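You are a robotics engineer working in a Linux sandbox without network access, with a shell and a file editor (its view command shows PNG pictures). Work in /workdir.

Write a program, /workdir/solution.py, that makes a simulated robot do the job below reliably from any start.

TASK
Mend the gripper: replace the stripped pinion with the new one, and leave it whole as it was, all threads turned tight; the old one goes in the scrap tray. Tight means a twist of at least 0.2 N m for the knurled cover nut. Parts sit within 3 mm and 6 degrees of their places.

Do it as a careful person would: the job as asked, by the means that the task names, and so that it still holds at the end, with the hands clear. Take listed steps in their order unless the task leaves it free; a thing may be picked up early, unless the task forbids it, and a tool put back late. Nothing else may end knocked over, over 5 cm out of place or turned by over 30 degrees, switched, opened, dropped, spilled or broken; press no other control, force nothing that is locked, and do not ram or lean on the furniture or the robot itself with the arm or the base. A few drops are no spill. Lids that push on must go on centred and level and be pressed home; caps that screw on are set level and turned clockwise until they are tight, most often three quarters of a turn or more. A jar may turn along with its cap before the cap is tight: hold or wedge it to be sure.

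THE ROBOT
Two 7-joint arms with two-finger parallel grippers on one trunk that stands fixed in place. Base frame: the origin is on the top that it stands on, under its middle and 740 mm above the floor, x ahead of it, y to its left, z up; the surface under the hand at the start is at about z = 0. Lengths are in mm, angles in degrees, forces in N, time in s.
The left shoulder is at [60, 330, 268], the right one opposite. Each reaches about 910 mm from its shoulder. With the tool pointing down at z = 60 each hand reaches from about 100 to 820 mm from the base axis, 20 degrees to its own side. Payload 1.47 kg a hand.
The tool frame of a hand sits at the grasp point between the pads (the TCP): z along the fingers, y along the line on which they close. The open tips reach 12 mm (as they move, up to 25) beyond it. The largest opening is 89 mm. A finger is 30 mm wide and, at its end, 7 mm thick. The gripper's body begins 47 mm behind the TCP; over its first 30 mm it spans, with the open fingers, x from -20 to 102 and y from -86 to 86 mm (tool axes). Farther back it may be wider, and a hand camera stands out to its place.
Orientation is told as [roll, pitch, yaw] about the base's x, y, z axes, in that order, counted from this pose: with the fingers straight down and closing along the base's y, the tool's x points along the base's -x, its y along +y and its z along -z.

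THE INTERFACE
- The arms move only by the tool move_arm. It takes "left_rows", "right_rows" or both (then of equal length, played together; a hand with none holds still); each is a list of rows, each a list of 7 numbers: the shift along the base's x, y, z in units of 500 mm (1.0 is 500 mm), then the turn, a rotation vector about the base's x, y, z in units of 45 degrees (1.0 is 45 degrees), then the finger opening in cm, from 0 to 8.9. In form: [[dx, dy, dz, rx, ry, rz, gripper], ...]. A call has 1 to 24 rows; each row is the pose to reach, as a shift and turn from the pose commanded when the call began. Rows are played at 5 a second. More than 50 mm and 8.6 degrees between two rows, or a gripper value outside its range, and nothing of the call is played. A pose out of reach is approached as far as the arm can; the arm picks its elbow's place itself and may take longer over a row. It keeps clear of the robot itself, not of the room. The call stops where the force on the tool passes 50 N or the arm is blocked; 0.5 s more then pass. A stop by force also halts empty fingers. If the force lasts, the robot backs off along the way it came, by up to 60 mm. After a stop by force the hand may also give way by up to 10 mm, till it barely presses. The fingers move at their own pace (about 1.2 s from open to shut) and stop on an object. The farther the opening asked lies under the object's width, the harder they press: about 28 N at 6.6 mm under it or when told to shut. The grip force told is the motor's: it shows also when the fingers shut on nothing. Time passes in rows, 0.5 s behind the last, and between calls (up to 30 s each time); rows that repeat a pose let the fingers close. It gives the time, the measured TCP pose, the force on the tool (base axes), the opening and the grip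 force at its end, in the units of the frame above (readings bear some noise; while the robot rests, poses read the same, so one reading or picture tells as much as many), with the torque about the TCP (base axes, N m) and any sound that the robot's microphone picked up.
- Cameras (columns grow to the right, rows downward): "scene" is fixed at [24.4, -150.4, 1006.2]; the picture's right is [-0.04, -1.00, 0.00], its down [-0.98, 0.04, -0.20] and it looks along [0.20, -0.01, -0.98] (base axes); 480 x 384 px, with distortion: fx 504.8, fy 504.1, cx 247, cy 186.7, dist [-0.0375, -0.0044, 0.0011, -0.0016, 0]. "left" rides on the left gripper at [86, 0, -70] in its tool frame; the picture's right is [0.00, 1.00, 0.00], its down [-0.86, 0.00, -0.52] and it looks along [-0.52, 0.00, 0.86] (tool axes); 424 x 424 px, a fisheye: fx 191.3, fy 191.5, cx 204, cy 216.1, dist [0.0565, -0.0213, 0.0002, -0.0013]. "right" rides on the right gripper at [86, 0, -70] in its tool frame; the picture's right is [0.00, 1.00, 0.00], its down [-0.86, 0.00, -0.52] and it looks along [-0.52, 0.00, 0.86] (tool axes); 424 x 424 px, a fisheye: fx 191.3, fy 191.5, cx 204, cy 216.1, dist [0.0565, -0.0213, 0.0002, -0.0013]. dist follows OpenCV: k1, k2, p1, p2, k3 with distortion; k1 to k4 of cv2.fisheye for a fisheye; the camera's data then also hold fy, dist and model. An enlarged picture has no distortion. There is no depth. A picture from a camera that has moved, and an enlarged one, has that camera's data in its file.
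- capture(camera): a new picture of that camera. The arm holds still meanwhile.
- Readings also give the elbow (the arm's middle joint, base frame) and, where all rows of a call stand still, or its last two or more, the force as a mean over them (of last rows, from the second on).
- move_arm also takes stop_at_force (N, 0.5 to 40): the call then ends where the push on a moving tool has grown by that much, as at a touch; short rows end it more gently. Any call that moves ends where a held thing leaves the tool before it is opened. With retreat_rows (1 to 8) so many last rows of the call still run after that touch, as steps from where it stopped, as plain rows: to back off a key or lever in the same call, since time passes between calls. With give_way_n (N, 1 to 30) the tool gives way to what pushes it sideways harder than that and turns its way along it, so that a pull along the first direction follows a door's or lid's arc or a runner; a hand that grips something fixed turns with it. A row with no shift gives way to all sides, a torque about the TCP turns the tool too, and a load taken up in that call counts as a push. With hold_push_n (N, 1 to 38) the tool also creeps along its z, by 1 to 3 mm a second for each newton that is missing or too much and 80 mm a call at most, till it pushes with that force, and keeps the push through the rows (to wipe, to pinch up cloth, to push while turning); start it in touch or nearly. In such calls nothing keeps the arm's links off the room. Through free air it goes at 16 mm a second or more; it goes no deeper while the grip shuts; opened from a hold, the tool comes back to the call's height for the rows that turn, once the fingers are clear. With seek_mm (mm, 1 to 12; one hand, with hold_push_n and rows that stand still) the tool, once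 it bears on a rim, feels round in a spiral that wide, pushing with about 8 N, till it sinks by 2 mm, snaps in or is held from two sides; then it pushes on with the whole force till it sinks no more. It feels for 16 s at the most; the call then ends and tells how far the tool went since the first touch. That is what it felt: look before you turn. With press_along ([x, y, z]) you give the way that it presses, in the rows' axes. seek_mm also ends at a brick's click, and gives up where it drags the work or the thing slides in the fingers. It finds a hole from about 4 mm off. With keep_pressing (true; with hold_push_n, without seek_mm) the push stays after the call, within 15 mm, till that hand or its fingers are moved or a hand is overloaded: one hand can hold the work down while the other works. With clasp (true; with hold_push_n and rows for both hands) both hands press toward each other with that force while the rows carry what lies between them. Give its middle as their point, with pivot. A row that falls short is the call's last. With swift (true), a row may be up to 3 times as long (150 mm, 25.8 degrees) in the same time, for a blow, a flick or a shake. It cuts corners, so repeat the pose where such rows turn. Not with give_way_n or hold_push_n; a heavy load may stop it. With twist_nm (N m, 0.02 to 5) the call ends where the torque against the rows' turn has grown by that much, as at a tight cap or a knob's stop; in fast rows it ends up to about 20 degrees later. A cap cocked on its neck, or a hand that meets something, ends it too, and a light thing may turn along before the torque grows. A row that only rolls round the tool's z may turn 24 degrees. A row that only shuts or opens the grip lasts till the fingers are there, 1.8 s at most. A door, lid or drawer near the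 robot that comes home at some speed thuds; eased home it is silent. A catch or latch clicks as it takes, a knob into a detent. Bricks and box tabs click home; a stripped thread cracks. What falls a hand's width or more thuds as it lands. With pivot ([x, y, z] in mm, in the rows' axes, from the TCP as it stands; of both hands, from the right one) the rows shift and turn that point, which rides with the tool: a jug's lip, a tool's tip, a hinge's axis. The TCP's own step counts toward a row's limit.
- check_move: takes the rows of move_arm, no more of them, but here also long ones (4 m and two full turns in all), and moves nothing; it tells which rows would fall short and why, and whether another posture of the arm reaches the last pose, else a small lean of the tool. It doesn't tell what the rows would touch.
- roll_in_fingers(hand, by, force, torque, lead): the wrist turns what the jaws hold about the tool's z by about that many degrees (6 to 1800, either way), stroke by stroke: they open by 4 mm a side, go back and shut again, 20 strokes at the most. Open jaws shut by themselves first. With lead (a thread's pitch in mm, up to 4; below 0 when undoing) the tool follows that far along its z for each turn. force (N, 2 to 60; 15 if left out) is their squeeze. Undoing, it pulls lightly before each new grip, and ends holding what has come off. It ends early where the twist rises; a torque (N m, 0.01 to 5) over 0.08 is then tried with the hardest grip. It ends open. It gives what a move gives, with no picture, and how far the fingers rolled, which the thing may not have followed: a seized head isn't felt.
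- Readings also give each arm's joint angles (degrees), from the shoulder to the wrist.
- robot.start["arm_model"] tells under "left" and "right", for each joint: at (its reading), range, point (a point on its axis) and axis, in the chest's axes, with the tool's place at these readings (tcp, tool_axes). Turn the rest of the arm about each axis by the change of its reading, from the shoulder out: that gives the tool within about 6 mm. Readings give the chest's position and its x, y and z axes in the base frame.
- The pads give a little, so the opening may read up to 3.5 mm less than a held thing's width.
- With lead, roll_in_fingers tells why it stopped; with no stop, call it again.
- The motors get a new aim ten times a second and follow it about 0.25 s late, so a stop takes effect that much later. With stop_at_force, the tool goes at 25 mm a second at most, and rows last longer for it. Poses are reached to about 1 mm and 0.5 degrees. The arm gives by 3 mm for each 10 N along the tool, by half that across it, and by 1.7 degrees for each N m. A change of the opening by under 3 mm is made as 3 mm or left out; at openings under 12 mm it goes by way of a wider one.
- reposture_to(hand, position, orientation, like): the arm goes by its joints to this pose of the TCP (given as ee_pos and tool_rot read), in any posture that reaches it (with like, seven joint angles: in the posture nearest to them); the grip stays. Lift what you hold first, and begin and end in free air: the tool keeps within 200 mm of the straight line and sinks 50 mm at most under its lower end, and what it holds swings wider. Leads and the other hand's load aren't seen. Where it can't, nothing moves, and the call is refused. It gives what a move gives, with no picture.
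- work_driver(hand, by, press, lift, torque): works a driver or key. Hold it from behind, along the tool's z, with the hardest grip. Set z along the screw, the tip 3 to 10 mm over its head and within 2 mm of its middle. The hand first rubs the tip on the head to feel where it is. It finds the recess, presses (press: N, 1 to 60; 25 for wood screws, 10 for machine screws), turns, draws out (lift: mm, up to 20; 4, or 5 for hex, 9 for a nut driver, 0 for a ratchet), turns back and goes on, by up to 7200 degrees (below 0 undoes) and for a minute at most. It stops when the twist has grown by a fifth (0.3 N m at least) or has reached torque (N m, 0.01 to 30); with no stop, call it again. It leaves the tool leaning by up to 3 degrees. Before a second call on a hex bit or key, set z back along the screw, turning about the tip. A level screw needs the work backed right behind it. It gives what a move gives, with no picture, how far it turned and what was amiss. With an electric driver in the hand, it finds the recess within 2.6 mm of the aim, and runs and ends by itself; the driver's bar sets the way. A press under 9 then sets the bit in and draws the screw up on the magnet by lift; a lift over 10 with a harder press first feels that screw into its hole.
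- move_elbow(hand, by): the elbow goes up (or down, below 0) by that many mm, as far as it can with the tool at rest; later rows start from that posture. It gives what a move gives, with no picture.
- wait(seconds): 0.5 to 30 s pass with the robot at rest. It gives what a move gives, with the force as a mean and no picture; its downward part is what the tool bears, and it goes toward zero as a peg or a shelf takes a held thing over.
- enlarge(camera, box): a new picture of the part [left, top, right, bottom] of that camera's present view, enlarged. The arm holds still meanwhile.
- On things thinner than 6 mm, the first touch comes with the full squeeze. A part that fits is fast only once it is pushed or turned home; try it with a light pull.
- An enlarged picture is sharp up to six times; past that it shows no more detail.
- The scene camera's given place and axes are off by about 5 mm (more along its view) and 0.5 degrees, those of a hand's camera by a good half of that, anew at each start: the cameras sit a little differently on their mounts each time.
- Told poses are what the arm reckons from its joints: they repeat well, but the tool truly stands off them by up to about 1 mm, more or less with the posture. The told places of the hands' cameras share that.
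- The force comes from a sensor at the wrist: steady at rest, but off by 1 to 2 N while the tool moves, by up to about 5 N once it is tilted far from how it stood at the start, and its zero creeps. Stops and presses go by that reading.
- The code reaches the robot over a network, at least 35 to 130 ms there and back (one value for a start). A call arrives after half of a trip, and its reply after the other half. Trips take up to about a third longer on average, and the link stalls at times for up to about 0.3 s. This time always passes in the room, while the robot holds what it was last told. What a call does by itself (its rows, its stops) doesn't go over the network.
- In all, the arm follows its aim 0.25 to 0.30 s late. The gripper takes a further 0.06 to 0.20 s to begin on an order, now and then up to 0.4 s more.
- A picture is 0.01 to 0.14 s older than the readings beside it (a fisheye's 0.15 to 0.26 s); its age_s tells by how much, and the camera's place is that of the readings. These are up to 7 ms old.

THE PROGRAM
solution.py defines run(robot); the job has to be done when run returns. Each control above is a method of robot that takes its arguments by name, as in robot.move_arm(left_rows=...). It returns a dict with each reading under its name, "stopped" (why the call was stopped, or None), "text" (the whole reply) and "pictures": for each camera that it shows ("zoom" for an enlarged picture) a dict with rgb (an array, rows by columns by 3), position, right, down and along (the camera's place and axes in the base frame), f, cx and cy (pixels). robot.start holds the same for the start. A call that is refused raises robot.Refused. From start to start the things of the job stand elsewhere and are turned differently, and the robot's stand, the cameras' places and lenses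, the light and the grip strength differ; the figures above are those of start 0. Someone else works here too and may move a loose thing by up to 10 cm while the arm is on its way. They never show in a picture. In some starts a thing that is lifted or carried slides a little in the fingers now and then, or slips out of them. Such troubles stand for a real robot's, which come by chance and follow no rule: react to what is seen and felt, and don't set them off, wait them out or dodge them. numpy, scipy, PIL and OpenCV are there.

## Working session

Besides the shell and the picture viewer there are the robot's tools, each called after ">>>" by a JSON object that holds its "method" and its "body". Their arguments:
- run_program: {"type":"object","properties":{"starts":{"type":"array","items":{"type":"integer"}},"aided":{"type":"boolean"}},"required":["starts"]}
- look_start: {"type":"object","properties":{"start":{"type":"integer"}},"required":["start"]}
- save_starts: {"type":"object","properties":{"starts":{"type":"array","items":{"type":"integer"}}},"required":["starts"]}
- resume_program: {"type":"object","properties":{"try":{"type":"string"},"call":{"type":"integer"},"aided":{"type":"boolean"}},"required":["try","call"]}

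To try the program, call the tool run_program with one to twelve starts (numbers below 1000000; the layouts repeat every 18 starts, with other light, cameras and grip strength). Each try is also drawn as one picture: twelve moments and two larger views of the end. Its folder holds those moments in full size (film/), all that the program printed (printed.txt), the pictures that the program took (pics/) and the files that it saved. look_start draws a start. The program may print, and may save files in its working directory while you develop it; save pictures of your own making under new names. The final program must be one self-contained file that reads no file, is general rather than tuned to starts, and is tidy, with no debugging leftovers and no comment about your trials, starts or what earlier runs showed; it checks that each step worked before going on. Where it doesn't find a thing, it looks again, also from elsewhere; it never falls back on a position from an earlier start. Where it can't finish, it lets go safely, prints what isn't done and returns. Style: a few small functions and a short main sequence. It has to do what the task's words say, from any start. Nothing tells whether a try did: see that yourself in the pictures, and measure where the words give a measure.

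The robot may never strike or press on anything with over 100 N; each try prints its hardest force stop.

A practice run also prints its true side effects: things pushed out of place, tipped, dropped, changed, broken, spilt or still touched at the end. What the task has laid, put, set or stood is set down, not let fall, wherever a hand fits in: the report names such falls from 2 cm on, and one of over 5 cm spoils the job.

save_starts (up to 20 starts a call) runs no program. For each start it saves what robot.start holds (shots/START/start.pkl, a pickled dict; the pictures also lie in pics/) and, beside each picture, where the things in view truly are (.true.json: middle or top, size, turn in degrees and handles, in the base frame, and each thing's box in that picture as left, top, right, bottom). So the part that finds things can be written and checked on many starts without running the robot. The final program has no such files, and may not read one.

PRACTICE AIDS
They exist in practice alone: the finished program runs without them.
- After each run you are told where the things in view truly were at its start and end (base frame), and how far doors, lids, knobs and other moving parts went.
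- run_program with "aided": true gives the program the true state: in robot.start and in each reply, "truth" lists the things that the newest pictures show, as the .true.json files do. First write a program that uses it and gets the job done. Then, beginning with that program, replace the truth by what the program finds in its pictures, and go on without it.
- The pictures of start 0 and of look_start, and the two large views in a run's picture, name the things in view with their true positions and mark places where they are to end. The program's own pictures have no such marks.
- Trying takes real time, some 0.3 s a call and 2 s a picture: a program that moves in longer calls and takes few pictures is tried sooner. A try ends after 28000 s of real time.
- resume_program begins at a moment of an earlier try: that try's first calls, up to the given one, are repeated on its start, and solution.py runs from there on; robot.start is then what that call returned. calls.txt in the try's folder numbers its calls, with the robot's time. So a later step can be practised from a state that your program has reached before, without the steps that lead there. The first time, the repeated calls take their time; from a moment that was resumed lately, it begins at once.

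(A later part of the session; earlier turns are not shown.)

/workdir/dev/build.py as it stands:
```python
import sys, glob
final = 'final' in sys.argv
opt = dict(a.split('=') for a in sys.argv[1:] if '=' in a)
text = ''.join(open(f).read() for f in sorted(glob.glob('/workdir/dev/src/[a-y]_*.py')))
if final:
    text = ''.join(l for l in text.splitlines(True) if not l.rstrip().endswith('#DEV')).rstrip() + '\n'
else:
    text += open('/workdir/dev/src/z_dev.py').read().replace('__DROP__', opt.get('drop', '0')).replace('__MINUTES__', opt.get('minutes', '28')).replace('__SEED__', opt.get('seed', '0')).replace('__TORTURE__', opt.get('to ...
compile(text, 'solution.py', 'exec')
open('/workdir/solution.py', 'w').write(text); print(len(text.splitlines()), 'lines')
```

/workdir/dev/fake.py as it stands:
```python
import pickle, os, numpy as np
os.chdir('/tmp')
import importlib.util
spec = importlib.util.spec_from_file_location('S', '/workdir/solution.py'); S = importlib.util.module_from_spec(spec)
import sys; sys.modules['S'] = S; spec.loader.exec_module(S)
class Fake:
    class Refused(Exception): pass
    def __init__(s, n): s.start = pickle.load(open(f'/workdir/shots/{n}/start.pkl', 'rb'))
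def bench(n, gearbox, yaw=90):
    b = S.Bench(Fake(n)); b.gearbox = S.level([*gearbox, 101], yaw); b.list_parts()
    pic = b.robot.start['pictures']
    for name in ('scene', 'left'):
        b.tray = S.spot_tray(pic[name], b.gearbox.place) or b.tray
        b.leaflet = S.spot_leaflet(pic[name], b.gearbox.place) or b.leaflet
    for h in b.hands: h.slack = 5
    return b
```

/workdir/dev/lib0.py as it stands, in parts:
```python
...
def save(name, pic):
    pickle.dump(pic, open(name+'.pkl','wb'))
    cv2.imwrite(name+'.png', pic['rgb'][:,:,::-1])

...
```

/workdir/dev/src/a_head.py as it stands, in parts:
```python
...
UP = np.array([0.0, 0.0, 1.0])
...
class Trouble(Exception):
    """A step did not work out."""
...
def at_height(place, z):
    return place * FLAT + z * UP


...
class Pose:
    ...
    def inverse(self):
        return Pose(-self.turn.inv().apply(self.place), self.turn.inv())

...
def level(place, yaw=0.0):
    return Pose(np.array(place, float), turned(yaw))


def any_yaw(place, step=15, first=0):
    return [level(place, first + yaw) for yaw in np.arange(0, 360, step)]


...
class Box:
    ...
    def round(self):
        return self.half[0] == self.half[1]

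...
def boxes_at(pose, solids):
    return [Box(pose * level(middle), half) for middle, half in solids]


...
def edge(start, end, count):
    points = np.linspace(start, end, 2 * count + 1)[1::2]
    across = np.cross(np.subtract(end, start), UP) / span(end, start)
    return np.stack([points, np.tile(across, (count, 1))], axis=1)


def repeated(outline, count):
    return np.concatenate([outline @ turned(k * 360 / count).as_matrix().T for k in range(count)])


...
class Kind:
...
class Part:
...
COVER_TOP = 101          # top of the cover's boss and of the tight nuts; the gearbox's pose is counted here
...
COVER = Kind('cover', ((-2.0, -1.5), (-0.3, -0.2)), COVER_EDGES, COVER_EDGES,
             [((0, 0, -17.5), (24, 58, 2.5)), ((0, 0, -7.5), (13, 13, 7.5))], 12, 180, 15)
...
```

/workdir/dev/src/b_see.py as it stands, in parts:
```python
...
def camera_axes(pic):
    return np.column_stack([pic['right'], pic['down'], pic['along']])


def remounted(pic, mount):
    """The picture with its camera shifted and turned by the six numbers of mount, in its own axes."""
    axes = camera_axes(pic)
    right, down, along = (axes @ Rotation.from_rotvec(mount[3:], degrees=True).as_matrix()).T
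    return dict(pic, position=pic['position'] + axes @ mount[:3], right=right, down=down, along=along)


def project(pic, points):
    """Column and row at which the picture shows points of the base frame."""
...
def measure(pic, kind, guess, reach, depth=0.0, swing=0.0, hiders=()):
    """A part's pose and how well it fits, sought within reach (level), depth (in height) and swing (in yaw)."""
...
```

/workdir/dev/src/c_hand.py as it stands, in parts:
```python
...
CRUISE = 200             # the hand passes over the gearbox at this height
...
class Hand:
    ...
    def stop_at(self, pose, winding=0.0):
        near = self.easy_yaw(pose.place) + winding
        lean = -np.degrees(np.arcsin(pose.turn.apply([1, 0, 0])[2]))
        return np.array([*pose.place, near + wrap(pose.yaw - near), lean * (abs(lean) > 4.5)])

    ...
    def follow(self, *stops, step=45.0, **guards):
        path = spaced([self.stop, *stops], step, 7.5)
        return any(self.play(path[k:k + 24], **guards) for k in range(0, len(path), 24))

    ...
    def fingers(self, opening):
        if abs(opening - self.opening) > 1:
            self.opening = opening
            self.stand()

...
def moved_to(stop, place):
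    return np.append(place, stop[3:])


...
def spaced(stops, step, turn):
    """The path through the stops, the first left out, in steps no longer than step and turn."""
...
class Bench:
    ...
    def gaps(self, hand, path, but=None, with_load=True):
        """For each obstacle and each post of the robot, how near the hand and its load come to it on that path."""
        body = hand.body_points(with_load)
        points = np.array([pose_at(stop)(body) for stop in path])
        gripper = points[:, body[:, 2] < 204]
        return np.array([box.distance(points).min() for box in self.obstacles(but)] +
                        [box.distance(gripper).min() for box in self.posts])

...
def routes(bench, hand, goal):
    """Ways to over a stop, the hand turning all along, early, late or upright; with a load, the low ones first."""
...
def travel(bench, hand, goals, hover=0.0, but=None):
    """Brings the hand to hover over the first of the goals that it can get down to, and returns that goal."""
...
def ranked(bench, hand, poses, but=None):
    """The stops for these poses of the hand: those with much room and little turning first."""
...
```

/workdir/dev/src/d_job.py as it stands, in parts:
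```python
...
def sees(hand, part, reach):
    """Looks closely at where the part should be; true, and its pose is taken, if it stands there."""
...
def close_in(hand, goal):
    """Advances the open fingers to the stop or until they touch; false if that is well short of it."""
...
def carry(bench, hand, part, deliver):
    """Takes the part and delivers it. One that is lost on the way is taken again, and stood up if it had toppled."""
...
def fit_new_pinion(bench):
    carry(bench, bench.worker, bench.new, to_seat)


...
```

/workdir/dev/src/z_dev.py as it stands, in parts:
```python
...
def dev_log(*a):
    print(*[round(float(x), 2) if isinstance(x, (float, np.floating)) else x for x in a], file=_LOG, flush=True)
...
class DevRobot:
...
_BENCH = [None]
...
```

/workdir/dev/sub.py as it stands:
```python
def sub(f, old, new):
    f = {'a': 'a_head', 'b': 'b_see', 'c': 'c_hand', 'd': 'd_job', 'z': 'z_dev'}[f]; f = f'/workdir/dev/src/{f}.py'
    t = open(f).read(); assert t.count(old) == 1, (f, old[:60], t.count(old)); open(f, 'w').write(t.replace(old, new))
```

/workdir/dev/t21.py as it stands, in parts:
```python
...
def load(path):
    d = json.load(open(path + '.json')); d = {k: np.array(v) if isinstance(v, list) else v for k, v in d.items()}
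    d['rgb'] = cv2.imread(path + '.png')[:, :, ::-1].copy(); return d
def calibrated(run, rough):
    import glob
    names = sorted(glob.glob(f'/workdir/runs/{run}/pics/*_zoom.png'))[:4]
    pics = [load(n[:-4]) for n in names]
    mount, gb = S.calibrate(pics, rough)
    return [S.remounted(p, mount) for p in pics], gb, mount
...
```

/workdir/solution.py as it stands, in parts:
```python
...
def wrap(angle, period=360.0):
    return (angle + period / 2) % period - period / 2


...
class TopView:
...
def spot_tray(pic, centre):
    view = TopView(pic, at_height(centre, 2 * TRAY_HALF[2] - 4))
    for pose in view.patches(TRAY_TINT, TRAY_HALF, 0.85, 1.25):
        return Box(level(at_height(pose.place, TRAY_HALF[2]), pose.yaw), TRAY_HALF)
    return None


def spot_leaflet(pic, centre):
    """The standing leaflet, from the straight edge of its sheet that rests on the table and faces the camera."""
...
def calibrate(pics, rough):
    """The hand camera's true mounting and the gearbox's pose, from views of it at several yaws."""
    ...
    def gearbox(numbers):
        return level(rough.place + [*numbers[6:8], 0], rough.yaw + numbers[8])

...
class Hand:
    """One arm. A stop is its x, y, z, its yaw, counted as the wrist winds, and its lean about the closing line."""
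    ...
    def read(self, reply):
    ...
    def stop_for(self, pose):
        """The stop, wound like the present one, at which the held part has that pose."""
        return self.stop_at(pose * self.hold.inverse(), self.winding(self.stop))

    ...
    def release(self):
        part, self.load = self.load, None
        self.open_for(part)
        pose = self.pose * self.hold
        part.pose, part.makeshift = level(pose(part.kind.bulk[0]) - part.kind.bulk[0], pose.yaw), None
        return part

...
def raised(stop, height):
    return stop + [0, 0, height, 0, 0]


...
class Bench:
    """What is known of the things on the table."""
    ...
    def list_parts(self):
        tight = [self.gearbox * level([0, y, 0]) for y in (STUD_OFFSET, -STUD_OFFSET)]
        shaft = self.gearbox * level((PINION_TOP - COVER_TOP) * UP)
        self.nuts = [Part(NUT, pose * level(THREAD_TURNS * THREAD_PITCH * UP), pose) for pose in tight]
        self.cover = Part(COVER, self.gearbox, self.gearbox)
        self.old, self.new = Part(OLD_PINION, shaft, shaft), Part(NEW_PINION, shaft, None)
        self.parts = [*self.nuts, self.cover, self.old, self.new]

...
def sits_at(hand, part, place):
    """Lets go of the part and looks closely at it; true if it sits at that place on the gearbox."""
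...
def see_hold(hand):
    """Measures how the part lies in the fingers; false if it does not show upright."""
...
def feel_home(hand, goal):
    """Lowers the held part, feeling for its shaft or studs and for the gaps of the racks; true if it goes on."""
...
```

View /workdir/dev/m160c.png

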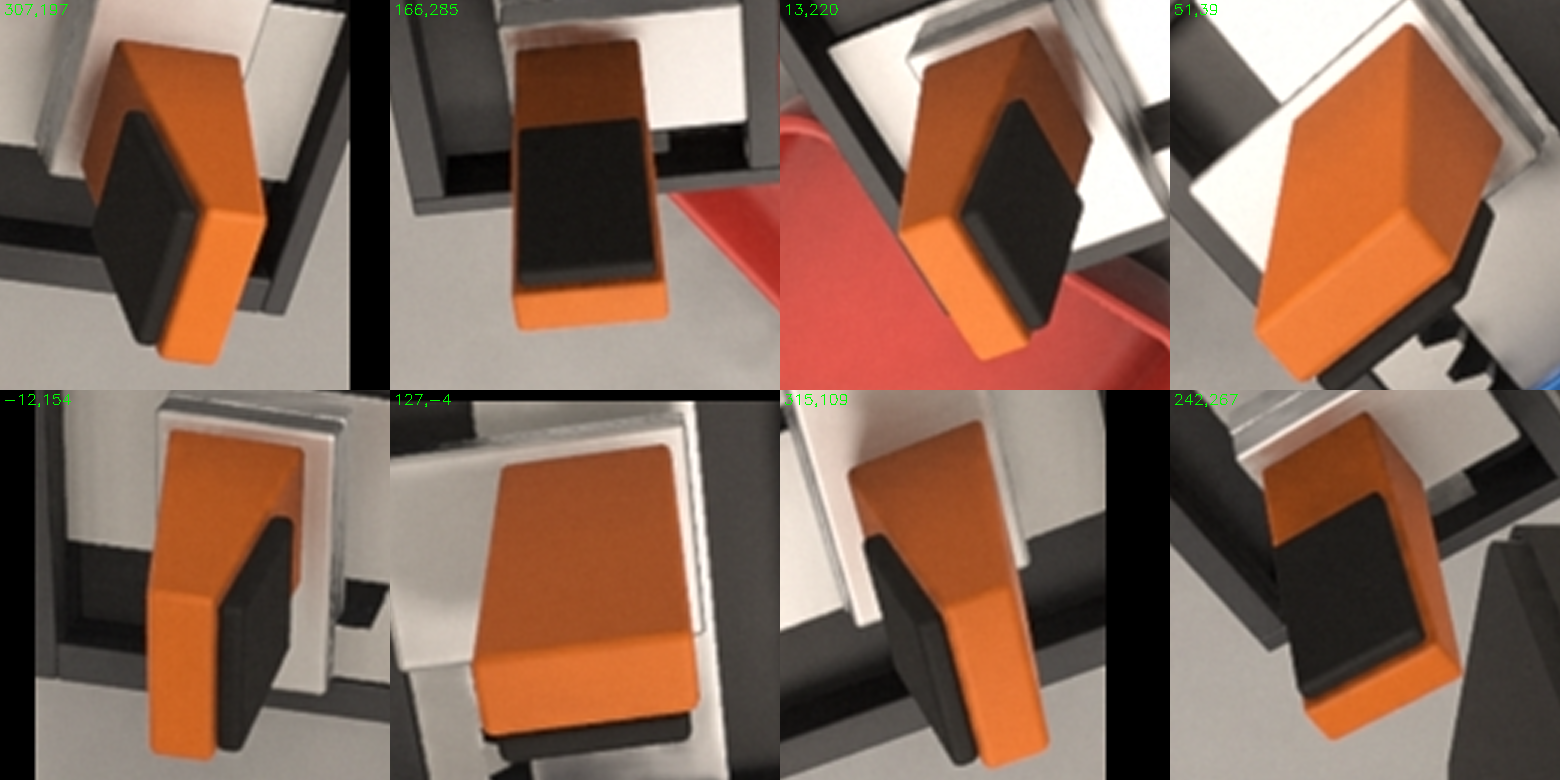

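```bash
cd /workdir/dev; cat > t22.py <<'EOF'
from t21 import *
pics, gb, mount = calibrated('040_start160', S.level([255, -30, 101], 90))
def hit(pic, px, z):
    d = S.camera_axes(pic) @ [(px[0] - pic['cx']) / pic['f'], (px[1] - pic['cy']) / pic['f'], 1]
    return gb.inverse()(pic['position'] + d * (z - pic['position'][2]) / d[2])
data = [(0, (307, 197), 140, [(203, 211), (266, 216), (214, 364), (156, 358)]),
        (1, (166, 285), 140, [(123, 291), (278, 282), (279, 317), (130, 330)]),
        (2, (13, 220), 140, [(172, 213), (120, 230), (201, 361), (251, 344)]),
        (3, (51, 39), 140, [(234, 208), (281, 268), (133, 381), (86, 327)]),
        (0, (-12, 154), 140, [(148, 200), (215, 207), (215, 370), (151, 364)]),
        (1, (127, -4), 140, [(84, 273), (307, 241), (310, 318), (95, 346)]),
        (0, (307, 197), 92, [(119, 40), (239, 56)]), (1, (166, 285), 92, [(126, 46), (248, 39)]), (2, (13, 220), 92, [(249, 27), (144, 68), (311, 136)]), (3, (51, 39), 92, [(239, 22), (332, 143), (125, 121)]),
        (0, (307, 197), 96, [(119, 40), (239, 56)]), (1, (166, 285), 96, [(126, 46), (248, 39)]), (2, (13, 220), 96, [(249, 27), (144, 68), (311, 136)]), (3, (51, 39), 96, [(239, 22), (332, 143), (125, 121)]),
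        (0, (307, 197), 138, [(181, 213), (197, 211), (138, 345)]), (1, (166, 285), 138, [(128, 272), (266, 263)]), (3, (51, 39), 138, [(294, 288), (157, 392)]), (1, (127, -4), 138, [(112, 372), (303, 349)])]
for k, o, z, pts in data:
    print(k, z, *[hit(pics[k], np.array(o) + np.array(p) / 3, z) for p in pts])
EOF
python3 t22.py
```

```text
0 140 [52.03  9.14 39.  ] [59.16  9.57 39.  ] [ 59.11 -10.07  39.  ] [ 52.15 -10.26  39.  ]
1 140 [52.77 -9.7  39.  ] [53.6 10.3 39. ] [59.97  9.98 39.  ] [59.99 -9.68 39.  ]
2 140 [52.11 -9.48 39.  ] [58.79 -9.71 39.  ] [59.22 10.11 39.  ] [52.41 10.13 39.  ]
3 140 [58.96 -9.41 39.  ] [52.2 -9.2 39. ] [52.44  9.7  39.  ] [59.06  9.48 39.  ]
0 140 [-59.27   9.54  39.  ] [-52.21   9.77  39.  ] [-52.07 -10.01  39.  ] [-59.19 -10.29  39.  ]
1 140 [-58.47  -9.68  39.  ] [-58.81  10.42  39.  ] [-52.12  10.01  39.  ] [-51.97  -9.85  39.  ]
0 92 [51.71 10.64 -9.  ] [68.38 10.79 -9.  ]
1 92 [49.33 -9.18 -9.  ] [50.29  9.88 -9.  ]
2 92 [ 51.27 -10.81  -9.  ] [ 67.97 -10.74  -9.  ] [51.1   7.68 -9.  ]
3 92 [ 69.72 -10.29  -9.  ] [ 52.76 -10.2   -9.  ] [69.71  8.19 -9.  ]
0 96 [50.52 12.03 -5.  ] [66.89 12.17 -5.  ]
1 96 [46.37 -8.79 -5.  ] [47.31  9.86 -5.  ]
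2 96 [ 49.74 -12.14  -5.  ] [ 66.13 -12.07  -5.  ] [49.57  6.   -5.  ]
3 96 [ 69.78 -11.13  -5.  ] [ 53.2  -11.04  -5.  ] [69.77  6.94 -5.  ]
0 138 [50.42  7.63 37.  ] [52.13  8.14 37.  ] [50.32 -9.96 37.  ]
1 138 [51.5 -8.9 37. ] [52.08  9.02 37.  ]
3 138 [49.69 -8.33 37.  ] [49.88  9.48 37.  ]
1 138 [-48.89  -8.97  37.  ] [-48.88   9.09  37.  ]
```

```bash
cd /workdir/dev; cat sub.py; cat > e17.py <<'EOF'
from sub import sub
sub('a', """PINION_TOP = 96
""", """PINION_TOP = 96
JAW_OFFSET = 55.5        # the tops of the two jaws, from the gearbox's middle along its x
JAW_TOP = 140
JAW_PLAY = 1.8           # a jaw that has slid farther than this is pushed back
""")
sub('a', """
NUT = Kind('nut',""", """JAW_EDGES = np.concatenate([
    repeated(np.concatenate([edge((-9, 3.5, 0), (9, 3.5, 0), 12), edge((10, -3, 0), (10, 3, 0), 6)]), 2),
    edge((-8, -6.4, -2), (8, -6.4, -2), 8)])

NUT = Kind('nut',""")
sub('a', """CLOSED = replace(COVER""", """JAW = Kind('jaw', (), JAW_EDGES, JAW_EDGES, [((0, 0, -5), (10, 3.5, 5))], 14.5, 180, 0)
CLOSED = replace(COVER""")
sub('c', """        self.parts = [*self.nuts, self.cover, self.old, self.new]
""", """        self.parts = [*self.nuts, self.cover, self.old, self.new]
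        sides = [self.gearbox * level((JAW_TOP - COVER_TOP) * UP, yaw) for yaw in (90, -90)]
        self.jaws = [Part(JAW, side * level([0, JAW_OFFSET, 0]), None) for side in sides]
""")
sub('d', """# ---------------------------------------------------------------- the job
""", """# ---------------------------------------------------------------- the jaws

def is_in_place(bench, jaw):
    \"\"\"Brings the open fingers over a jaw of the gearbox; true if it is seen not to have slid.\"\"\"
    hand, jaw.pose = bench.worker, jaw.seat
    hand.fingers(60)
    travel(bench, hand, ranked(bench, hand, any_yaw(at_height(jaw.seat.place, CRUISE), 180, jaw.seat.yaw)))
    return sees(hand, jaw, 12) and abs(jaw.seat.inverse()(jaw.pose.place)[1]) < JAW_PLAY


def push_back(hand, jaw):
    \"\"\"Shuts the fingers round the place of the jaw below them, which slides it there.\"\"\"
    start = hand.stop
    if close_in(hand, moved_to(start, jaw.seat.place + JAW.grip * UP)):
        hand.fingers(0)
        hand.fingers(60)
    hand.follow(start)


def set_jaws(bench):
    \"\"\"Pushes back the jaws that have slid; true if both are then in their places.\"\"\"
    untouched = True
    for jaw in bench.jaws:
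        if not is_in_place(bench, jaw):
            dev_log('JAW off', jaw.seat.inverse()(jaw.pose.place))  #DEV
            push_back(bench.worker, jaw)
            untouched = False
    return untouched or all(is_in_place(bench, jaw) for jaw in bench.jaws)


# ---------------------------------------------------------------- the job
""")
sub('d', """def fit_cover(bench):""", """def time_racks(bench):
    \"\"\"If the new pinion meshes a tooth off, so that it keeps a jaw from its place, it is fitted anew.\"\"\"
    for _ in range(3):
        if set_jaws(bench):
            return
        carry(bench, bench.worker, bench.new, set_aside)
        set_jaws(bench)
        fit_new_pinion(bench)


def fit_cover(bench):""")
sub('d', """def let_go(bench):""", """def check_jaws(bench):
    if not set_jaws(bench):
        raise Trouble('a jaw is off its place')


def let_go(bench):""")
sub('d', """    steps = [survey, take_off_nuts, take_off_cover, scrap_old_pinion, fit_new_pinion, fit_cover, fit_nuts, check_tray]
""", """    steps = [survey, take_off_nuts, take_off_cover, scrap_old_pinion, fit_new_pinion, time_racks, fit_cover, fit_nuts,
             check_tray, check_jaws]
""")
EOF
python3 e17.py; python3 build.py final
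cat > t23.py <<'EOF'
from t21 import *
import glob, sys
runs = sorted(glob.glob('/workdir/runs/0[34][089]_start*'))
lay = {0:(305,-180,90),1:(305,20,90),2:(305,-80,90),3:(355,-130,90),4:(205,-230,90),6:(205,-180,90),10:(308,-88,-45),13:(308,-88,-45),14:(255,-230,90),17:(255,-130,90)}
res = []; tiles = []
for r in runs:
    n = int(r.split('start')[1])
    if n < 100: continue
    x, y, yaw = lay.get(n % 18, (255, -30, 90))
    try: pics, gb, mount = calibrated(r.split('/')[-1], S.level([x, y, 101], yaw))
    except Exception as e: print(r, e); continue
    for pic in pics:
        for yaw in (90, -90):
            seat = gb * S.level([0, 0, 39], yaw) * S.level([0, S.JAW_OFFSET, 0])
            eye = seat.inverse()(pic['position']); px = S.project(pic, seat.place)
            if px.min() < 35 or px.max() > 389: continue
            pose, score = S.measure(pic, S.JAW, seat, 12, swing=11.25)
            off = seat.inverse()(pose.place)
            res.append((n, *eye, *off[:2], score))
            if abs(off[1]) > 1.2 or score < 0.5:
                im = pic['rgb'][:, :, ::-1].copy()
                for p in S.project(pic, pose(S.JAW.outline[:, 0])): cv2.circle(im, tuple(int(v) for v in p * 16), 12, (0, 255, 0), -1, cv2.LINE_AA, 4)
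                M = np.float32([[1.5, 0, 100 - 1.5 * px[0]], [0, 1.5, 100 - 1.5 * px[1]]]); im = cv2.warpAffine(im, M, (200, 200))
                cv2.putText(im, f'{eye[0]:.0f},{eye[1]:.0f} {score:.2f}', (3, 14), 0, 0.5, (0, 255, 255), 1); tiles.append(im)
res = np.array(res); np.save('/tmp/jaw.npy', res)
for lo, hi in ((-250, -100), (-100, -60), (-60, -30), (-30, 0), (0, 30), (30, 90)):
    q = res[(res[:, 2] > lo) & (res[:, 2] <= hi)]
    if len(q): print(lo, hi, len(q), 'off y', np.percentile(q[:, 5], [0, 5, 50, 95, 100]), 'score', np.percentile(q[:, 6], [0, 5, 50, 100]))
tiles = tiles[:42]; tiles += [np.zeros((200, 200, 3), np.uint8)] * (-len(tiles) % 7)
if tiles: cv2.imwrite('/workdir/dev/m160d.png', np.vstack([np.hstack(tiles[k:k + 7]) for k in range(0, len(tiles), 7)]))
EOF
time python3 t23.py
```

```text
def sub(f, old, new):
    f = {'a': 'a_head', 'b': 'b_see', 'c': 'c_hand', 'd': 'd_job', 'z': 'z_dev'}[f]; f = f'/workdir/dev/src/{f}.py'
    t = open(f).read(); assert t.count(old) == 1, (f, old[:60], t.count(old)); open(f, 'w').write(t.replace(old, new))
1592 lines
-250 -100 59 off y [-0.08  0.15  0.7   1.31  1.64] score [0.37 0.4  0.64 0.76]
-100 -60 53 off y [-0.24  0.14  0.6   1.07  1.34] score [0.41 0.51 0.67 0.72]
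-60 -30 38 off y [-0.18 -0.15  0.06  0.56  0.6 ] score [0.53 0.55 0.62 0.69]
-30 0 35 off y [-0.22 -0.17  0.07  0.31  0.45] score [0.58 0.6  0.64 0.75]
0 30 49 off y [-0.49 -0.4  -0.13  0.17  0.35] score [0.6  0.61 0.67 0.8 ]
30 90 17 off y [-0.44 -0.35 -0.1   0.05  0.06] score [0.6  0.64 0.74 0.78]
real	2m14.233s
user	2m16.825s
sys	0m5.442s
```

>>> {"method": "save_starts", "body": {"starts": [160]}}

```text
shots/160: start.pkl, pics/000_scene.true.json, pics/000_right.true.json, pics/000_left.true.json
```

```bash
cd /workdir/dev; python3 build.py minutes=70; cat > exp/harness.py <<'EOF'


import json as _json, glob as _glob
def _load(path):
    d = _json.load(open(path + '.json')); d = {k: np.array(v) if isinstance(v, list) else v for k, v in d.items()}
    d['rgb'] = cv2.imread(path + '.png')[:, :, ::-1].copy(); return d
def _things(robot, cams=('left',)):
    out = []
    for cam in cams:
        tr = robot.capture(camera=cam)['truth']
        out += tr if isinstance(tr, list) else [t for v in tr.values() for t in (v['things'] if isinstance(v, dict) else v)]
    return out
def show(robot, tag, words=('jaw', 'new pinion')):
    seen = {(t['name'], tuple(t['centre']), t['yaw'], t['tilt']) for t in _things(robot) if 'centre' in t and any(w in t['name'] for w in words)}
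    print(tag, sorted(seen)); dev_log('TRUTH', tag, sorted(seen))
def rebuild(robot, n, run, rough, tray, leaflet_pic):
    now = robot.start
    robot = DevRobot(robot); robot.start = pickle.load(open(f'/workdir/shots/{n}/start.pkl', 'rb'))
    bench = Bench(robot); _BENCH[0] = bench
    for hand in bench.hands:
        hand.read(now); hand.opening = min(hand.width, 89)
    hand = bench.worker
    pics = [_load(p[:-4]) for p in sorted(_glob.glob(f'/workdir/runs/{run}/pics/*_zoom.png'))[:4]]
    hand.mount, bench.gearbox = calibrate(pics, rough); hand.slack = 5
    over = _load(f'/workdir/runs/{run}/pics/{leaflet_pic}')
    bench.leaflet = spot_leaflet(over, bench.gearbox.place); bench.tray = spot_tray(over, bench.gearbox.place)
    bench.list_parts()
    things = _things(robot, ('left', 'scene', 'right'))
    def poses(word):
        found = {tuple(t['centre']): t for t in things if word in t['name'] and 'centre' in t}
        return [level([*t['centre'][:2], t['foot_top_z'][1]], t['yaw']) for t in found.values()]
    for nut, pose in zip(bench.nuts, poses('cover nut')): nut.pose = pose
    for part, word in ((bench.cover, 'gear cover'), (bench.old, 'stripped'), (bench.new, 'new pinion')):
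        part.pose = (poses(word) or [part.seat])[0]
    bench.cover.pose = bench.cover.pose * level(np.zeros(3), 0)
    print([(p.kind.name, p.pose.place, p.pose.yaw) for p in bench.parts])
    return robot, bench
EOF
cat > exp/jaw1.py <<'EOF'
def run(robot):
    robot, bench = rebuild(robot, 160, '040_start160', level([255, -30, 101], 90), None, '012_left')
    hand, part = bench.worker, bench.new
    hand.opening = 0; hand.load = part
    hand.hold = level([0, 0, -11.5], (hand.pose.inverse() * part.pose).yaw)
    show(robot, 'hover')
    play, seek = Hand.play, Hand.seek
    def loud(self, path, **guards):
        r = play(self, path, **guards); show(robot, f'play {self.stop} {guards}'); return r
    def loud_seek(self):
        seek(self); show(robot, f'seek {self.stop}')
    Hand.play, Hand.seek = loud, loud_seek
    seat = level(part.seat.place, min(any_yaw(part.seat.place, 22.5, part.seat.yaw), key=lambda p: abs(wrap(p.yaw - part.pose.yaw))).yaw)
    print('hold', see_hold(hand), hand.hold.place, hand.hold.yaw)
    goal = hand.stop_for(seat); print('goal', goal)
    hand.follow(raised(goal, 27)); hand.follow(raised(goal, 22))
    print('home', feel_home(hand, goal))
    Hand.play, Hand.seek = play, seek
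    print('sits', sits_at(hand, hand.release(), part.seat.place)); show(robot, 'released')
    push = push_back
    def loud_push(hand, jaw):
        print('measured', jaw.seat.inverse()(jaw.pose.place)); push(hand, jaw); show(robot, 'pushed')
    globals()['push_back'] = loud_push
    time_racks(bench); show(robot, 'timed')
EOF
grep -n "_BENCH" src/z_dev.py | head; cat /workdir/solution.py exp/harness.py exp/jaw1.py > /tmp/s.py; cp /tmp/s.py /workdir/solution.py; sed -n 80,154p src/z_dev.py
```

```text
1763 lines
77:        seat = _BENCH[0].gearbox.place
84:            if _BENCH[0].gaps(self, spaced(up, 10, 5)).min() > 4 and self.can_follow(up): self.follow(*up)
92:_BENCH = [None]
96:    def dev_init(self, robot): _init(self, robot); _BENCH[0] = self
        _play(self, path[:k + 1])
        part, lean = self.load, rng.choice([0, 0, 0, 40, 60, -30])
        if lean:
            up = [raised(self.stop, 25), raised(self.stop, 25) + [0, 0, 0, 0, lean]]
            if _BENCH[0].gaps(self, spaced(up, 10, 5)).min() > 4 and self.can_follow(up): self.follow(*up)
            else: lean = 0
        dev_log('DEVDROP', part.kind.name, self.stop, 'lean', lean)
        part.spared = 1
        rows = lambda o: {self.side + '_rows': [[0, 0, 0, 0, 0, 0, o / 10]] * 2}
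        self.robot.move_arm(**rows(self.width + 14))
        return self.read(self.robot.move_arm(**rows(0)))
    return _play(self, path, **guards)
_BENCH = [None]
if DEV_DROP:
    Hand.play = dev_play
    _init, _carry = Bench.__init__, carry
    def dev_init(self, robot): _init(self, robot); _BENCH[0] = self
    def carry(bench, hand, part, deliver):
        part.spared = 0
        _carry(bench, hand, part, deliver)
    Bench.__init__ = dev_init
    DEV_LIMIT = 3500

DEV_TORTURE = '__TORTURE__'
if int(DEV_TORTURE):
    DEV_LIMIT = 4000
    _ARMED = [None]
    def torture_play(self, path, **guards):
        if _ARMED[0] is not None and self.load and not guards:
            steps = np.cumsum(np.linalg.norm(np.diff(np.array([self.stop, *path])[:, :3], axis=0), axis=1))
            if steps[-1] < _ARMED[0]:
                _ARMED[0] -= steps[-1]
            else:
                k = int((steps < _ARMED[0]).sum()); _ARMED[0] = None
                rows = self.rows(path[:k + 4]); key = self.side + '_rows'
                rows[key] += [list(rows[key][-1])]
                for row in rows[key][k:]: row[6] = (self.width + 8) / 10
                dev_log('DEVDROP', self.load.kind.name, path[k])
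                self.robot.move_arm(**rows)
                return self.read(self.robot.move_arm(**{key: [[0] * 7] * 2}))
        return _play(self, path, **guards)
    Hand.play = torture_play
    def torture(bench, part):
        hand, rng = bench.worker, np.random.default_rng(int(bench.robot.start['pictures']['left']['rgb'].sum()) + __SEED__ + bench.parts.index(part))
        def throw(bench, hand):
            seats = any_yaw(part.seat.place, max(part.kind.period, 15), part.seat.yaw)
            travel(bench, hand, [raised(s, part.kind.entry + 16) for s in ranked(bench, hand, [seat * hand.hold.inverse() for seat in seats])])
            _ARMED[0] = rng.uniform(0, 110)
            try: set_aside(bench, hand)
            except Slipped: pass
            _ARMED[0] = None
            return True
        try:
            carry(bench, hand, part, set_aside if hand.load is not part else lambda b, h: True) if part is bench.new else None
            if DEV_TORTURE[bench.parts.index(part)] == '0': carry(bench, hand, part, set_aside)
            count = int(str(DEV_TORTURE)[bench.parts.index(part)])
            for k in range(count):
                carry(bench, hand, part, throw)
                t0 = bench.robot.wait(seconds=0.5)['t']
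                carry(bench, hand, part, (to_tray if part is bench.old else set_aside) if k == count - 1 else lambda b, h: see_hold(h) or set_aside(b, h) and False)
                dev_log('RESULT ok', part.kind.name, round(bench.robot.wait(seconds=0.5)['t'] - t0))
        except (Trouble, bench.robot.Refused) as trouble:
            dev_trace(); dev_log('RESULT failed', part.kind.name, trouble); print('failed', part.kind.name, trouble)
            if hand.load: hand.release()
            hand.fingers(min(hand.width + 10, 89)); hand.follow(backed(hand.stop, 20), stop_at_force=10)
            return False
        return True
    def run(robot):
        bench = Bench(DevRobot(robot)); survey(bench)
        for nut in bench.nuts:
            try: unscrew(bench, nut)
            except Slipped: pass
            torture(bench, nut)
        if torture(bench, bench.cover):
            torture(bench, bench.old); torture(bench, bench.new)
```

>>> {"method": "resume_program", "body": {"try": "040_start160", "call": 372, "aided": true}}

```text
start 160: the program ran to its end; ended at 1008 s after 405 calls; force stops 0; side effects: none; picture: runs/042_start160/film.png
truly, at the start (base frame, mm): gripper jaw middle [248.0, -2.0, 105.0], turned -90.0 degrees; gripper jaw middle [262.0, -58.0, 105.0], turned 90.0 degrees; new pinion middle [286.0, -144.0, 13.0], turned -150.0 degrees; gear cover middle [255.0, -30.0, 91.0], turned -90.0 degrees; knurled cover nut middle [208.0, -30.0, 93.0], turned -90.0 degrees; knurled cover nut middle [302.0, -30.0, 93.0], turned -90.0 degrees; stripped pinion middle [255.0, -30.0, 83.0], turned -90.0 degrees; scrap top [175.0, 126.0, 4.0], turned -59.0 degrees; leaflet middle [504.0, -35.0, 133.0], turned -90.0 degrees
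truly, at the end (base frame, mm): gripper jaw middle [248.0, -1.0, 105.0], turned -90.0 degrees; gripper jaw middle [262.0, -58.0, 105.0], turned 90.0 degrees; new pinion middle [255.0, -30.0, 83.0], turned -115.0 degrees; gear cover middle [175.0, -211.0, 10.0], turned -89.0 degrees; knurled cover nut middle [436.0, 291.0, 8.0], turned -159.0 degrees; knurled cover nut middle [95.0, -150.0, 8.0], turned 60.0 degrees; stripped pinion middle [174.0, 125.0, 17.0], turned -105.0 degrees; scrap top [175.0, 127.0, 4.0], turned -59.0 degrees; scrap tray middle [175.0, 127.0, 14.0], turned -59.0 degrees; leaflet middle [504.0, -35.0, 133.0], turned -90.0 degrees
ver [('gripper jaw', (248.0, -2.0, 105.0), -90.0, 0), ('gripper jaw', (263.0, -54.0, 105.0), 90.0, 0), ('new pinion', (255.0, -31.0, 118.0), -112.0, 0)]
hold True [  0.8   -0.08 -11.07] 150.3996153297436
goal [255.12 -30.33 107.07  97.3   -0.  ]
play [255.9 -29.9 134.6  97.1  -0. ] {} [('gripper jaw', (248.0, -2.0, 105.0), -90.0, 0), ('gripper jaw', (263.0, -54.0, 105.0), 90.0, 0), ('new pinion', (256.0, -30.0, 110.0), -113.0, 0)]
play [254.5 -30.  128.5  97.1  -0. ] {} [('gripper jaw', (248.0, -2.0, 105.0), -90.0, 0), ('gripper jaw', (263.0, -54.0, 105.0), 90.0, 0), ('new pinion', (255.0, -31.0, 104.0), -113.0, 0)]
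play [255.  -30.1 123.9  97.1   0. ] {'stop_at_force': 5} [('gripper jaw', (248.0, -2.0, 105.0), -90.0, 0), ('gripper jaw', (263.0, -54.0, 105.0), 90.0, 0), ('new pinion', (255.0, -31.0, 99.0), -113.0, 0)]
seek [254.8 -29.8 117.6  97.2   0. ] [('gripper jaw', (248.0, -2.0, 105.0), -90.0, 0), ('gripper jaw', (263.0, -54.0, 105.0), 90.0, 0), ('new pinion', (255.0, -30.0, 93.0), -113.0, 1)]
play [254.8 -29.8 119.4 101.   -0. ] {} [('gripper jaw', (248.0, -2.0, 105.0), -90.0, 0), ('gripper jaw', (263.0, -54.0, 105.0), 90.0, 0), ('new pinion', (255.0, -30.0, 95.0), -109.0, 1)]
play [254.9 -30.1 117.5 100.9  -0. ] {'stop_at_force': 5} [('gripper jaw', (248.0, -2.0, 105.0), -90.0, 0), ('gripper jaw', (263.0, -54.0, 105.0), 90.0, 0), ('new pinion', (255.0, -30.0, 93.0), -109.0, 1)]
play [254.9 -29.7 119.6  93.4   0. ] {} [('gripper jaw', (248.0, -2.0, 105.0), -90.0, 0), ('gripper jaw', (263.0, -54.0, 105.0), 90.0, 0), ('new pinion', (255.0, -30.0, 95.0), -117.0, 0)]
play [255.2 -29.7 107.7  93.4   0. ] {'stop_at_force': 5} [('gripper jaw', (248.0, -2.0, 105.0), -90.0, 0), ('gripper jaw', (263.0, -54.0, 105.0), 90.0, 0), ('new pinion', (255.0, -30.0, 83.0), -117.0, 0)]
home True
sits True
released [('gripper jaw', (248.0, -2.0, 105.0), -90.0, 0), ('gripper jaw', (263.0, -54.0, 105.0), 90.0, 0), ('new pinion', (255.0, -30.0, 83.0), -117.0, 0)]
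measured [ 0.18 -4.17  0.  ]
pushed [('gripper jaw', (248.0, -1.0, 105.0), -90.0, 0), ('gripper jaw', (262.0, -55.0, 105.0), 90.0, 0), ('new pinion', (255.0, -30.0, 83.0), -120.0, 0)]
measured [ 1.24 -3.08  0.  ]
pushed [('gripper jaw', (248.0, 0.0, 105.0), -90.0, 0), ('gripper jaw', (262.0, -58.0, 105.0), 90.0, 0), ('new pinion', (116.0, -50.0, 13.0), -75.0, 0)]
timed [('gripper jaw', (248.0, -1.0, 105.0), -90.0, 0), ('gripper jaw', (262.0, -58.0, 105.0), 90.0, 0), ('new pinion', (255.0, -30.0, 83.0), -115.0, 0)]
```

```bash
cd /workdir/dev; python3 build.py final; grep -A8 "^JAW off" ../runs/042_start160/log.txt | sed -E 's/J=\[[^]]*\]//; s/E=\[[^]]*\]//' | cut -c1-200; grep "FIT.* jaw" ../runs/042_start160/log.txt | cut -c1-140; cat > t24.py <<'EOF'
from t21 import *
import glob, sys
run, x, y = sys.argv[1], float(sys.argv[2]), float(sys.argv[3])
pics, gb, mount = calibrated(run, S.level([x, y, 101], 90))
for n in sorted(glob.glob(f'/workdir/runs/{run}/pics/*.png'))[3:]:
    pic = S.remounted(load(n[:-4]), mount); out = []
    for yaw in (90, -90):
        seat = gb * S.level([0, 0, 39], yaw) * S.level([0, S.JAW_OFFSET, 0])
        px = S.project(pic, seat.place); sight = seat.place - pic['position']
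        if px.min() < 15 or px.max() > 409 or sight @ pic['along'] < 0.5 * np.linalg.norm(sight) or sight[2] > -40: out.append('      -      '); continue
        pose, score = S.measure(pic, S.JAW, seat, 8, swing=0)
        out.append(f'{seat.inverse()(pose.place)[1]:5.1f} ({score:.2f})')
    print(n.split('/')[-1], pic['position'], *out)
EOF
python3 t24.py 040_start160 255 -30
```

```text
1592 lines
JAW off [ 0.18 -4.17  0.  ]
  [42 l n1 o60 ] t=543.8 [255.4, -84.4, 184.4] r=[-0.3, 0.0, -179.7] w=60.1 g=0.0 F=[-0.5, -0.5, -0.2] Tz=0.01  j7=65.5 
  [43 l n8 o60 {'stop_at_force': 6}] t=546.1 [255.2, -85.5, 154.3] r=[-0.3, 0.0, -179.7] w=60.1 g=0.0 F=[-0.2, -0.5, -0.1] Tz=0.01  j7=66.3 
  [44 l n1 o0 ] t=548.0 [255.1, -85.4, 154.3] r=[-0.3, 0.0, -179.7] w=12.0 g=24.2 F=[-0.2, 0.0, 0.0] Tz=0.01  j7=66.3 
  [45 l n1 o60 ] t=549.6 [255.3, -85.4, 154.3] r=[-0.2, 0.0, -179.7] w=60.1 g=0.0 F=[-0.3, -0.3, -0.2] Tz=0.01  j7=66.2 
  [46 l n2 o60 ] t=550.7 [254.4, -84.8, 199.3] r=[-0.2, 0.0, -179.6] w=60.1 g=0.0 F=[-0.3, -0.5, -0.4] Tz=0.01  j7=65.2 
TRUTH pushed [('gripper jaw', (248.0, -1.0, 105.0), -90.0, 0), ('gripper jaw', (262.0, -55.0, 105.0), 90.0, 0), ('new pinion', (255.0, -30.0, 83.0), -120.0, 0)]
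  [48 l n1 o0 ] t=552.3 [254.5, -85.2, 199.3] r=[-0.2, 0.0, -179.7] w=60.1 g=0.1 F=[-0.1, -0.4, -0.2] Tz=0.01  j7=65.3 
  [51 l n22 o60 ] t=557.7 [254.7, 26.4, 199.5] r=[0.5, 0.0, -179.6] w=60.1 g=0.0 F=[-0.1, -0.5, -0.1] Tz=0.01  j7=53.6 
--
JAW off [ 1.24 -3.08  0.  ]
  [110 l n1 o60 ] t=630.0 [255.0, -84.8, 184.4] r=[-0.2, -0.1, -179.6] w=60.1 g=0.0 F=[-0.3, -0.1, -0.3] Tz=0.02  j7=65.5 
  [111 l n8 o60 {'stop_at_force': 6}] t=632.3 [255.8, -84.8, 155.1] r=[0.2, -0.4, -179.6] w=60.1 g=0.0 F=[-0.5, -0.4, -0.2] Tz=0.02  j7=65.9 
  [112 l n1 o0 ] t=634.1 [255.9, -84.7, 154.9] r=[0.2, -0.4, -179.6] w=11.5 g=24.4 F=[-0.4, -0.4, -0.1] Tz=0.02  j7=65.9 
  [113 l n1 o60 ] t=635.8 [255.9, -84.7, 154.8] r=[0.2, -0.4, -179.6] w=59.6 g=0.0 F=[-0.5, -0.6, 0.0] Tz=0.02  j7=65.9 
  [114 l n2 o60 ] t=636.9 [255.1, -85.5, 199.9] r=[0.2, 0.4, -179.6] w=59.6 g=0.1 F=[-0.4, -0.5, -0.1] Tz=0.01  j7=65.3 
TRUTH pushed [('gripper jaw', (248.0, 0.0, 105.0), -90.0, 0), ('gripper jaw', (262.0, -58.0, 105.0), 90.0, 0), ('new pinion', (116.0, -50.0, 13.0), -75.0, 0)]
  [116 l n1 o0 ] t=638.5 [255.1, -85.6, 199.2] r=[-0.2, -0.1, -179.6] w=59.6 g=0.1 F=[-0.1, -0.6, -0.2] Tz=0.01  j7=65.2 
  [119 l n22 o60 ] t=643.9 [254.3, 26.4, 200.8] r=[0.2, 0.3, -179.6] w=59.6 g=0.1 F=[-0.2, -0.5, -0.1] Tz=0.02  j7=51.9 
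FIT fit007 jaw guess [255.29 -85.03 140.  ] -179.8 -> [255.1  -80.86 140.  ] -179.73 score 0.79 TRUE [263.0, -54.0] top 140.0 yaw 90.0 tilt 
FIT fit008 jaw guess [254.91  25.97 140.  ] 0.2 -> [253.73  26.83 140.  ] -0.21 score 0.67 TRUE [248.0, -1.0] top 140.0 yaw -90.0 tilt 0
FIT fit009 jaw guess [255.29 -85.03 140.  ] -179.8 -> [254.64 -82.11 140.  ] -179.36 score 0.76 TRUE [262.0, -55.0] top 140.0 yaw 90.0 tilt 
FIT fit013 jaw guess [255.29 -85.03 140.  ] -179.8 -> [254.04 -81.96 140.  ] -179.47 score 0.72 TRUE [262.0, -55.0] top 140.0 yaw 90.0 tilt 
FIT fit014 jaw guess [254.91  25.97 140.  ] 0.2 -> [254.75  27.3  140.  ] -0.34 score 0.71 TRUE [248.0, 0.0] top 140.0 yaw -90.0 tilt 0
FIT fit015 jaw guess [255.29 -85.03 140.  ] -179.8 -> [254.22 -85.7  140.  ] -179.09 score 0.74 TRUE [262.0, -58.0] top 140.0 yaw 90.0 tilt 
FIT fit016 jaw guess [254.91  25.97 140.  ] 0.2 -> [254.5   27.11 140.  ] -0.46 score 0.71 TRUE [248.0, 0.0] top 140.0 yaw -90.0 tilt 0
FIT fit033 jaw guess [255.29 -85.03 140.  ] -179.8 -> [255.06 -85.26 140.  ] -179.6 score 0.79 TRUE [262.0, -58.0] top 140.0 yaw 90.0 tilt 0
FIT fit034 jaw guess [254.91  25.97 140.  ] 0.2 -> [253.92  26.88 140.  ] -0.27 score 0.7 TRUE [248.0, -1.0] top 140.0 yaw -90.0 tilt 0
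012_left.png [254.59 -29.92 453.35]  -4.8 (0.52)   7.6 (0.48)
021_zoom.png [168.06 -43.45 312.15]   0.0 (0.68)   0.3 (0.67)
030_zoom.png [ 246.57 -114.4   273.34]  -0.2 (0.77)   1.3 (0.76)
038_zoom.png [335.62 -58.21 301.95]   0.2 (0.64)   0.5 (0.69)
047_zoom.png [303.01  43.04 272.44]   0.5 (0.67)   0.0 (0.72)
057_zoom.png [388.49 -26.27 273.65]       -             -      
065_zoom.png [388.28 -25.75 237.73]       -             -      
150_left.png [ 140.8  -223.4   141.54]       -             -      
158_zoom.png [ 140.4  -223.1   153.14]       -             -      
167_zoom.png [294.69 -27.18 273.16]       -             -      
175_zoom.png [294.18 -26.17 239.15]       -             -      
242_left.png [517.24 314.53 142.46]       -             -      
250_zoom.png [517.94 315.55 152.45]       -             -      
261_zoom.png [ 257.93 -116.51  272.05]  -0.0 (0.75)   1.1 (0.77)
268_zoom.png [ 257.74 -115.62  236.53]  -0.6 (0.71)       -      
283_left.png [ 177.82 -295.51  145.16]       -             -      
291_zoom.png [ 178.23 -296.12  154.44]       -             -      
299_zoom.png [ 258.53 -116.89  272.95]       -             -      
307_zoom.png [ 258.63 -115.51  230.05]       -             -      
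319_left.png [153.73  40.84 213.54]       -             -      
327_zoom.png [154.23  40.85 163.75]       -             -      
334_zoom.png [ 289.83 -243.51  273.35]       -             -      
342_zoom.png [ 300.15 -234.98  159.65]       -             -      
344_left.png [ 300.15 -234.98  159.65]       -             -      
351_zoom.png [ 189.46 -219.56  271.75]       -             -      
358_zoom.png [ 181.05 -217.43  159.95]       -             -      
373_zoom.png [ 257.82 -121.71  214.05]       -             -      
380_left.png [396.81 187.59 149.44]       -             -      
388_zoom.png [396.33 185.98 170.44]       -             -      
395_zoom.png [400.74 191.1  273.16]       -             -      
403_zoom.png [399.76 189.99 160.45]       -             -      
415_zoom.png [ 268.85 -115.86  215.76]       -             -      
432_zoom.png [ 263.25 -115.75  229.64]       -             -      
441_zoom.png [ 179.34 -296.68  272.54]       -             -      
449_zoom.png [ 178.83 -298.2   154.45]       -             -      
463_zoom.png [ 256.93 -116.12  215.24]  -4.7 (0.72)   1.8 (0.73)
472_zoom.png [ 257.72 -115.92  234.65]  -4.6 (0.73)   1.5 (0.73)
479_zoom.png [ 138.82 -224.26  272.75]       -             -      
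486_zoom.png [ 138.91 -225.15  152.25]       -             -      
501_zoom.png [388.03 -20.46 212.96]       -             -      
588_zoom.png [223.68 -64.99 238.55]       -             -      
599_zoom.png [517.93 319.92 273.16]       -             -      
606_zoom.png [520.23 310.06 151.94]       -             -      
618_zoom.png [295.01 -34.42 214.35]       -             -      
713_zoom.png [124.32 -11.65 237.86]       -             -      
720_left.png [175.7  -45.73 453.45]  -2.6 (0.48)  -0.6 (0.46)
```

```bash
cd /workdir/dev; cat > t25.py <<'EOF'
from t21 import *
run = '040_start160'
pics, gb, mount = calibrated(run, S.level([255, -30, 101], 90))
b = S.Bench(Fake(160)); b.gearbox = gb; b.list_parts()
over = load(f'/workdir/runs/{run}/pics/012_left')
b.leaflet = S.spot_leaflet(over, gb.place); b.tray = S.spot_tray(over, gb.place)
h = b.worker; h.slack = 5
def hand_at(name):
    pic = load(f'/workdir/runs/{run}/pics/{name}')
    first = b.robot.start['pictures']['left']
    R = S.camera_axes(pic) @ S.camera_axes(first).T @ h.first_pose.turn.as_matrix()
    turn = S.Rotation.from_matrix(R)
    return S.Pose(pic['position'] - turn.apply(S.CAMERA_PLACE), turn)
a, z = hand_at('358_zoom'), hand_at('373_zoom')
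print(a.place, a.yaw, z.place, z.yaw)
b.nuts[0].pose = S.level([436, 291, 15]); b.nuts[1].pose = S.level([95, -150, 15]); b.cover.pose = S.level([175, -211, 20], -89); b.old.pose = S.level([174, 125, 30])
h.pose = S.level(S.at_height(a.place, 37.5 + 2 + 26), a.yaw); h.stop = h.stop_at(h.pose); h.load = b.new; h.width = 16; h.hold = S.level([0, 0, -11.5])
goal = h.stop_at(S.level(S.at_height(z.place, 142.5), z.yaw))
jaw = S.boxes_at(gb, S.GEARBOX_SOLIDS)
for k, r in enumerate(S.routes(b, h, goal)):
    path = np.array([h.stop, *S.spaced([h.stop, *r, goal], 28, 7.5)])
    print(k, len(path), b.gaps(h, S.spaced(r, 30, 15)).min())
    if k == 0: print(np.round(path, 0))
    fine = np.array([np.interp(np.arange(0, len(path) + 5, 0.1), np.arange(len(path)), c) for c in path.T]).T
    for win in (1, 10, 20, 30):
        sm = np.array([np.convolve(np.concatenate([[c[0]] * (win - 1), c]), np.ones(win) / win, 'valid') for c in fine.T]).T
        print('   window', win / 50, 's', b.gaps(h, sm[::2]).min())
    if k > 1: break
EOF
python3 t25.py
```

```text
[ 218.67 -139.38   87.94] 62.68478072834269 [255.16 -35.12 142.02] 90.1387357806988
0 29 3.0515254853979314
[[ 219. -139.   66.   63.   -0.]
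 [ 219. -139.   88.   63.    0.]
 [ 219. -139.  110.   63.    0.]
 [ 219. -139.  132.   63.    0.]
 [ 209. -130.  132.   65.    0.]
 [ 200. -121.  132.   68.    0.]
 [ 192. -111.  132.   71.    0.]
 [ 183. -102.  132.   74.    0.]
 [ 175.  -92.  128.   76.    0.]
 [ 167.  -82.  104.   77.    0.]
 [ 163.  -77.   91.   76.    0.]
 [ 159.  -72.   78.   76.    0.]
 [ 152.  -62.   78.   75.    0.]
 [ 145.  -52.   78.   74.    0.]
 [ 138.  -42.   78.   74.    0.]
 [ 131.  -31.   82.   73.    0.]
 [ 141.  -32.   83.   75.    0.]
 [ 147.  -33.  101.   75.    0.]
 [ 153.  -34.  119.   76.    0.]
 [ 159.  -35.  132.   77.    0.]
 [ 165.  -36.  146.   78.    0.]
 [ 177.  -37.  146.   80.    0.]
 [ 190.  -38.  146.   81.    0.]
 [ 203.  -38.  146.   83.    0.]
 [ 216.  -38.  146.   85.    0.]
 [ 229.  -38.  146.   87.    0.]
 [ 242.  -37.  146.   88.    0.]
 [ 255.  -35.  146.   90.    0.]
 [ 255.  -35.  142.   90.   -0.]]
   window 0.02 s 0.7537905789075126
   window 0.2 s 0.7537905789074983
   window 0.4 s 0.27507776615419743
   window 0.6 s 0.0
1 28 0.6988821374292797
   window 0.02 s 0.6988821374292797
   window 0.2 s 0.7537905789074983
   window 0.4 s 0.2937090335826156
   window 0.6 s 0.0
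2 28 0.3821673273013175
   window 0.02 s 0.3821673273013175
   window 0.2 s 0.7537905789074983
   window 0.4 s 0.2999373565985195
   window 0.6 s 0.0
```

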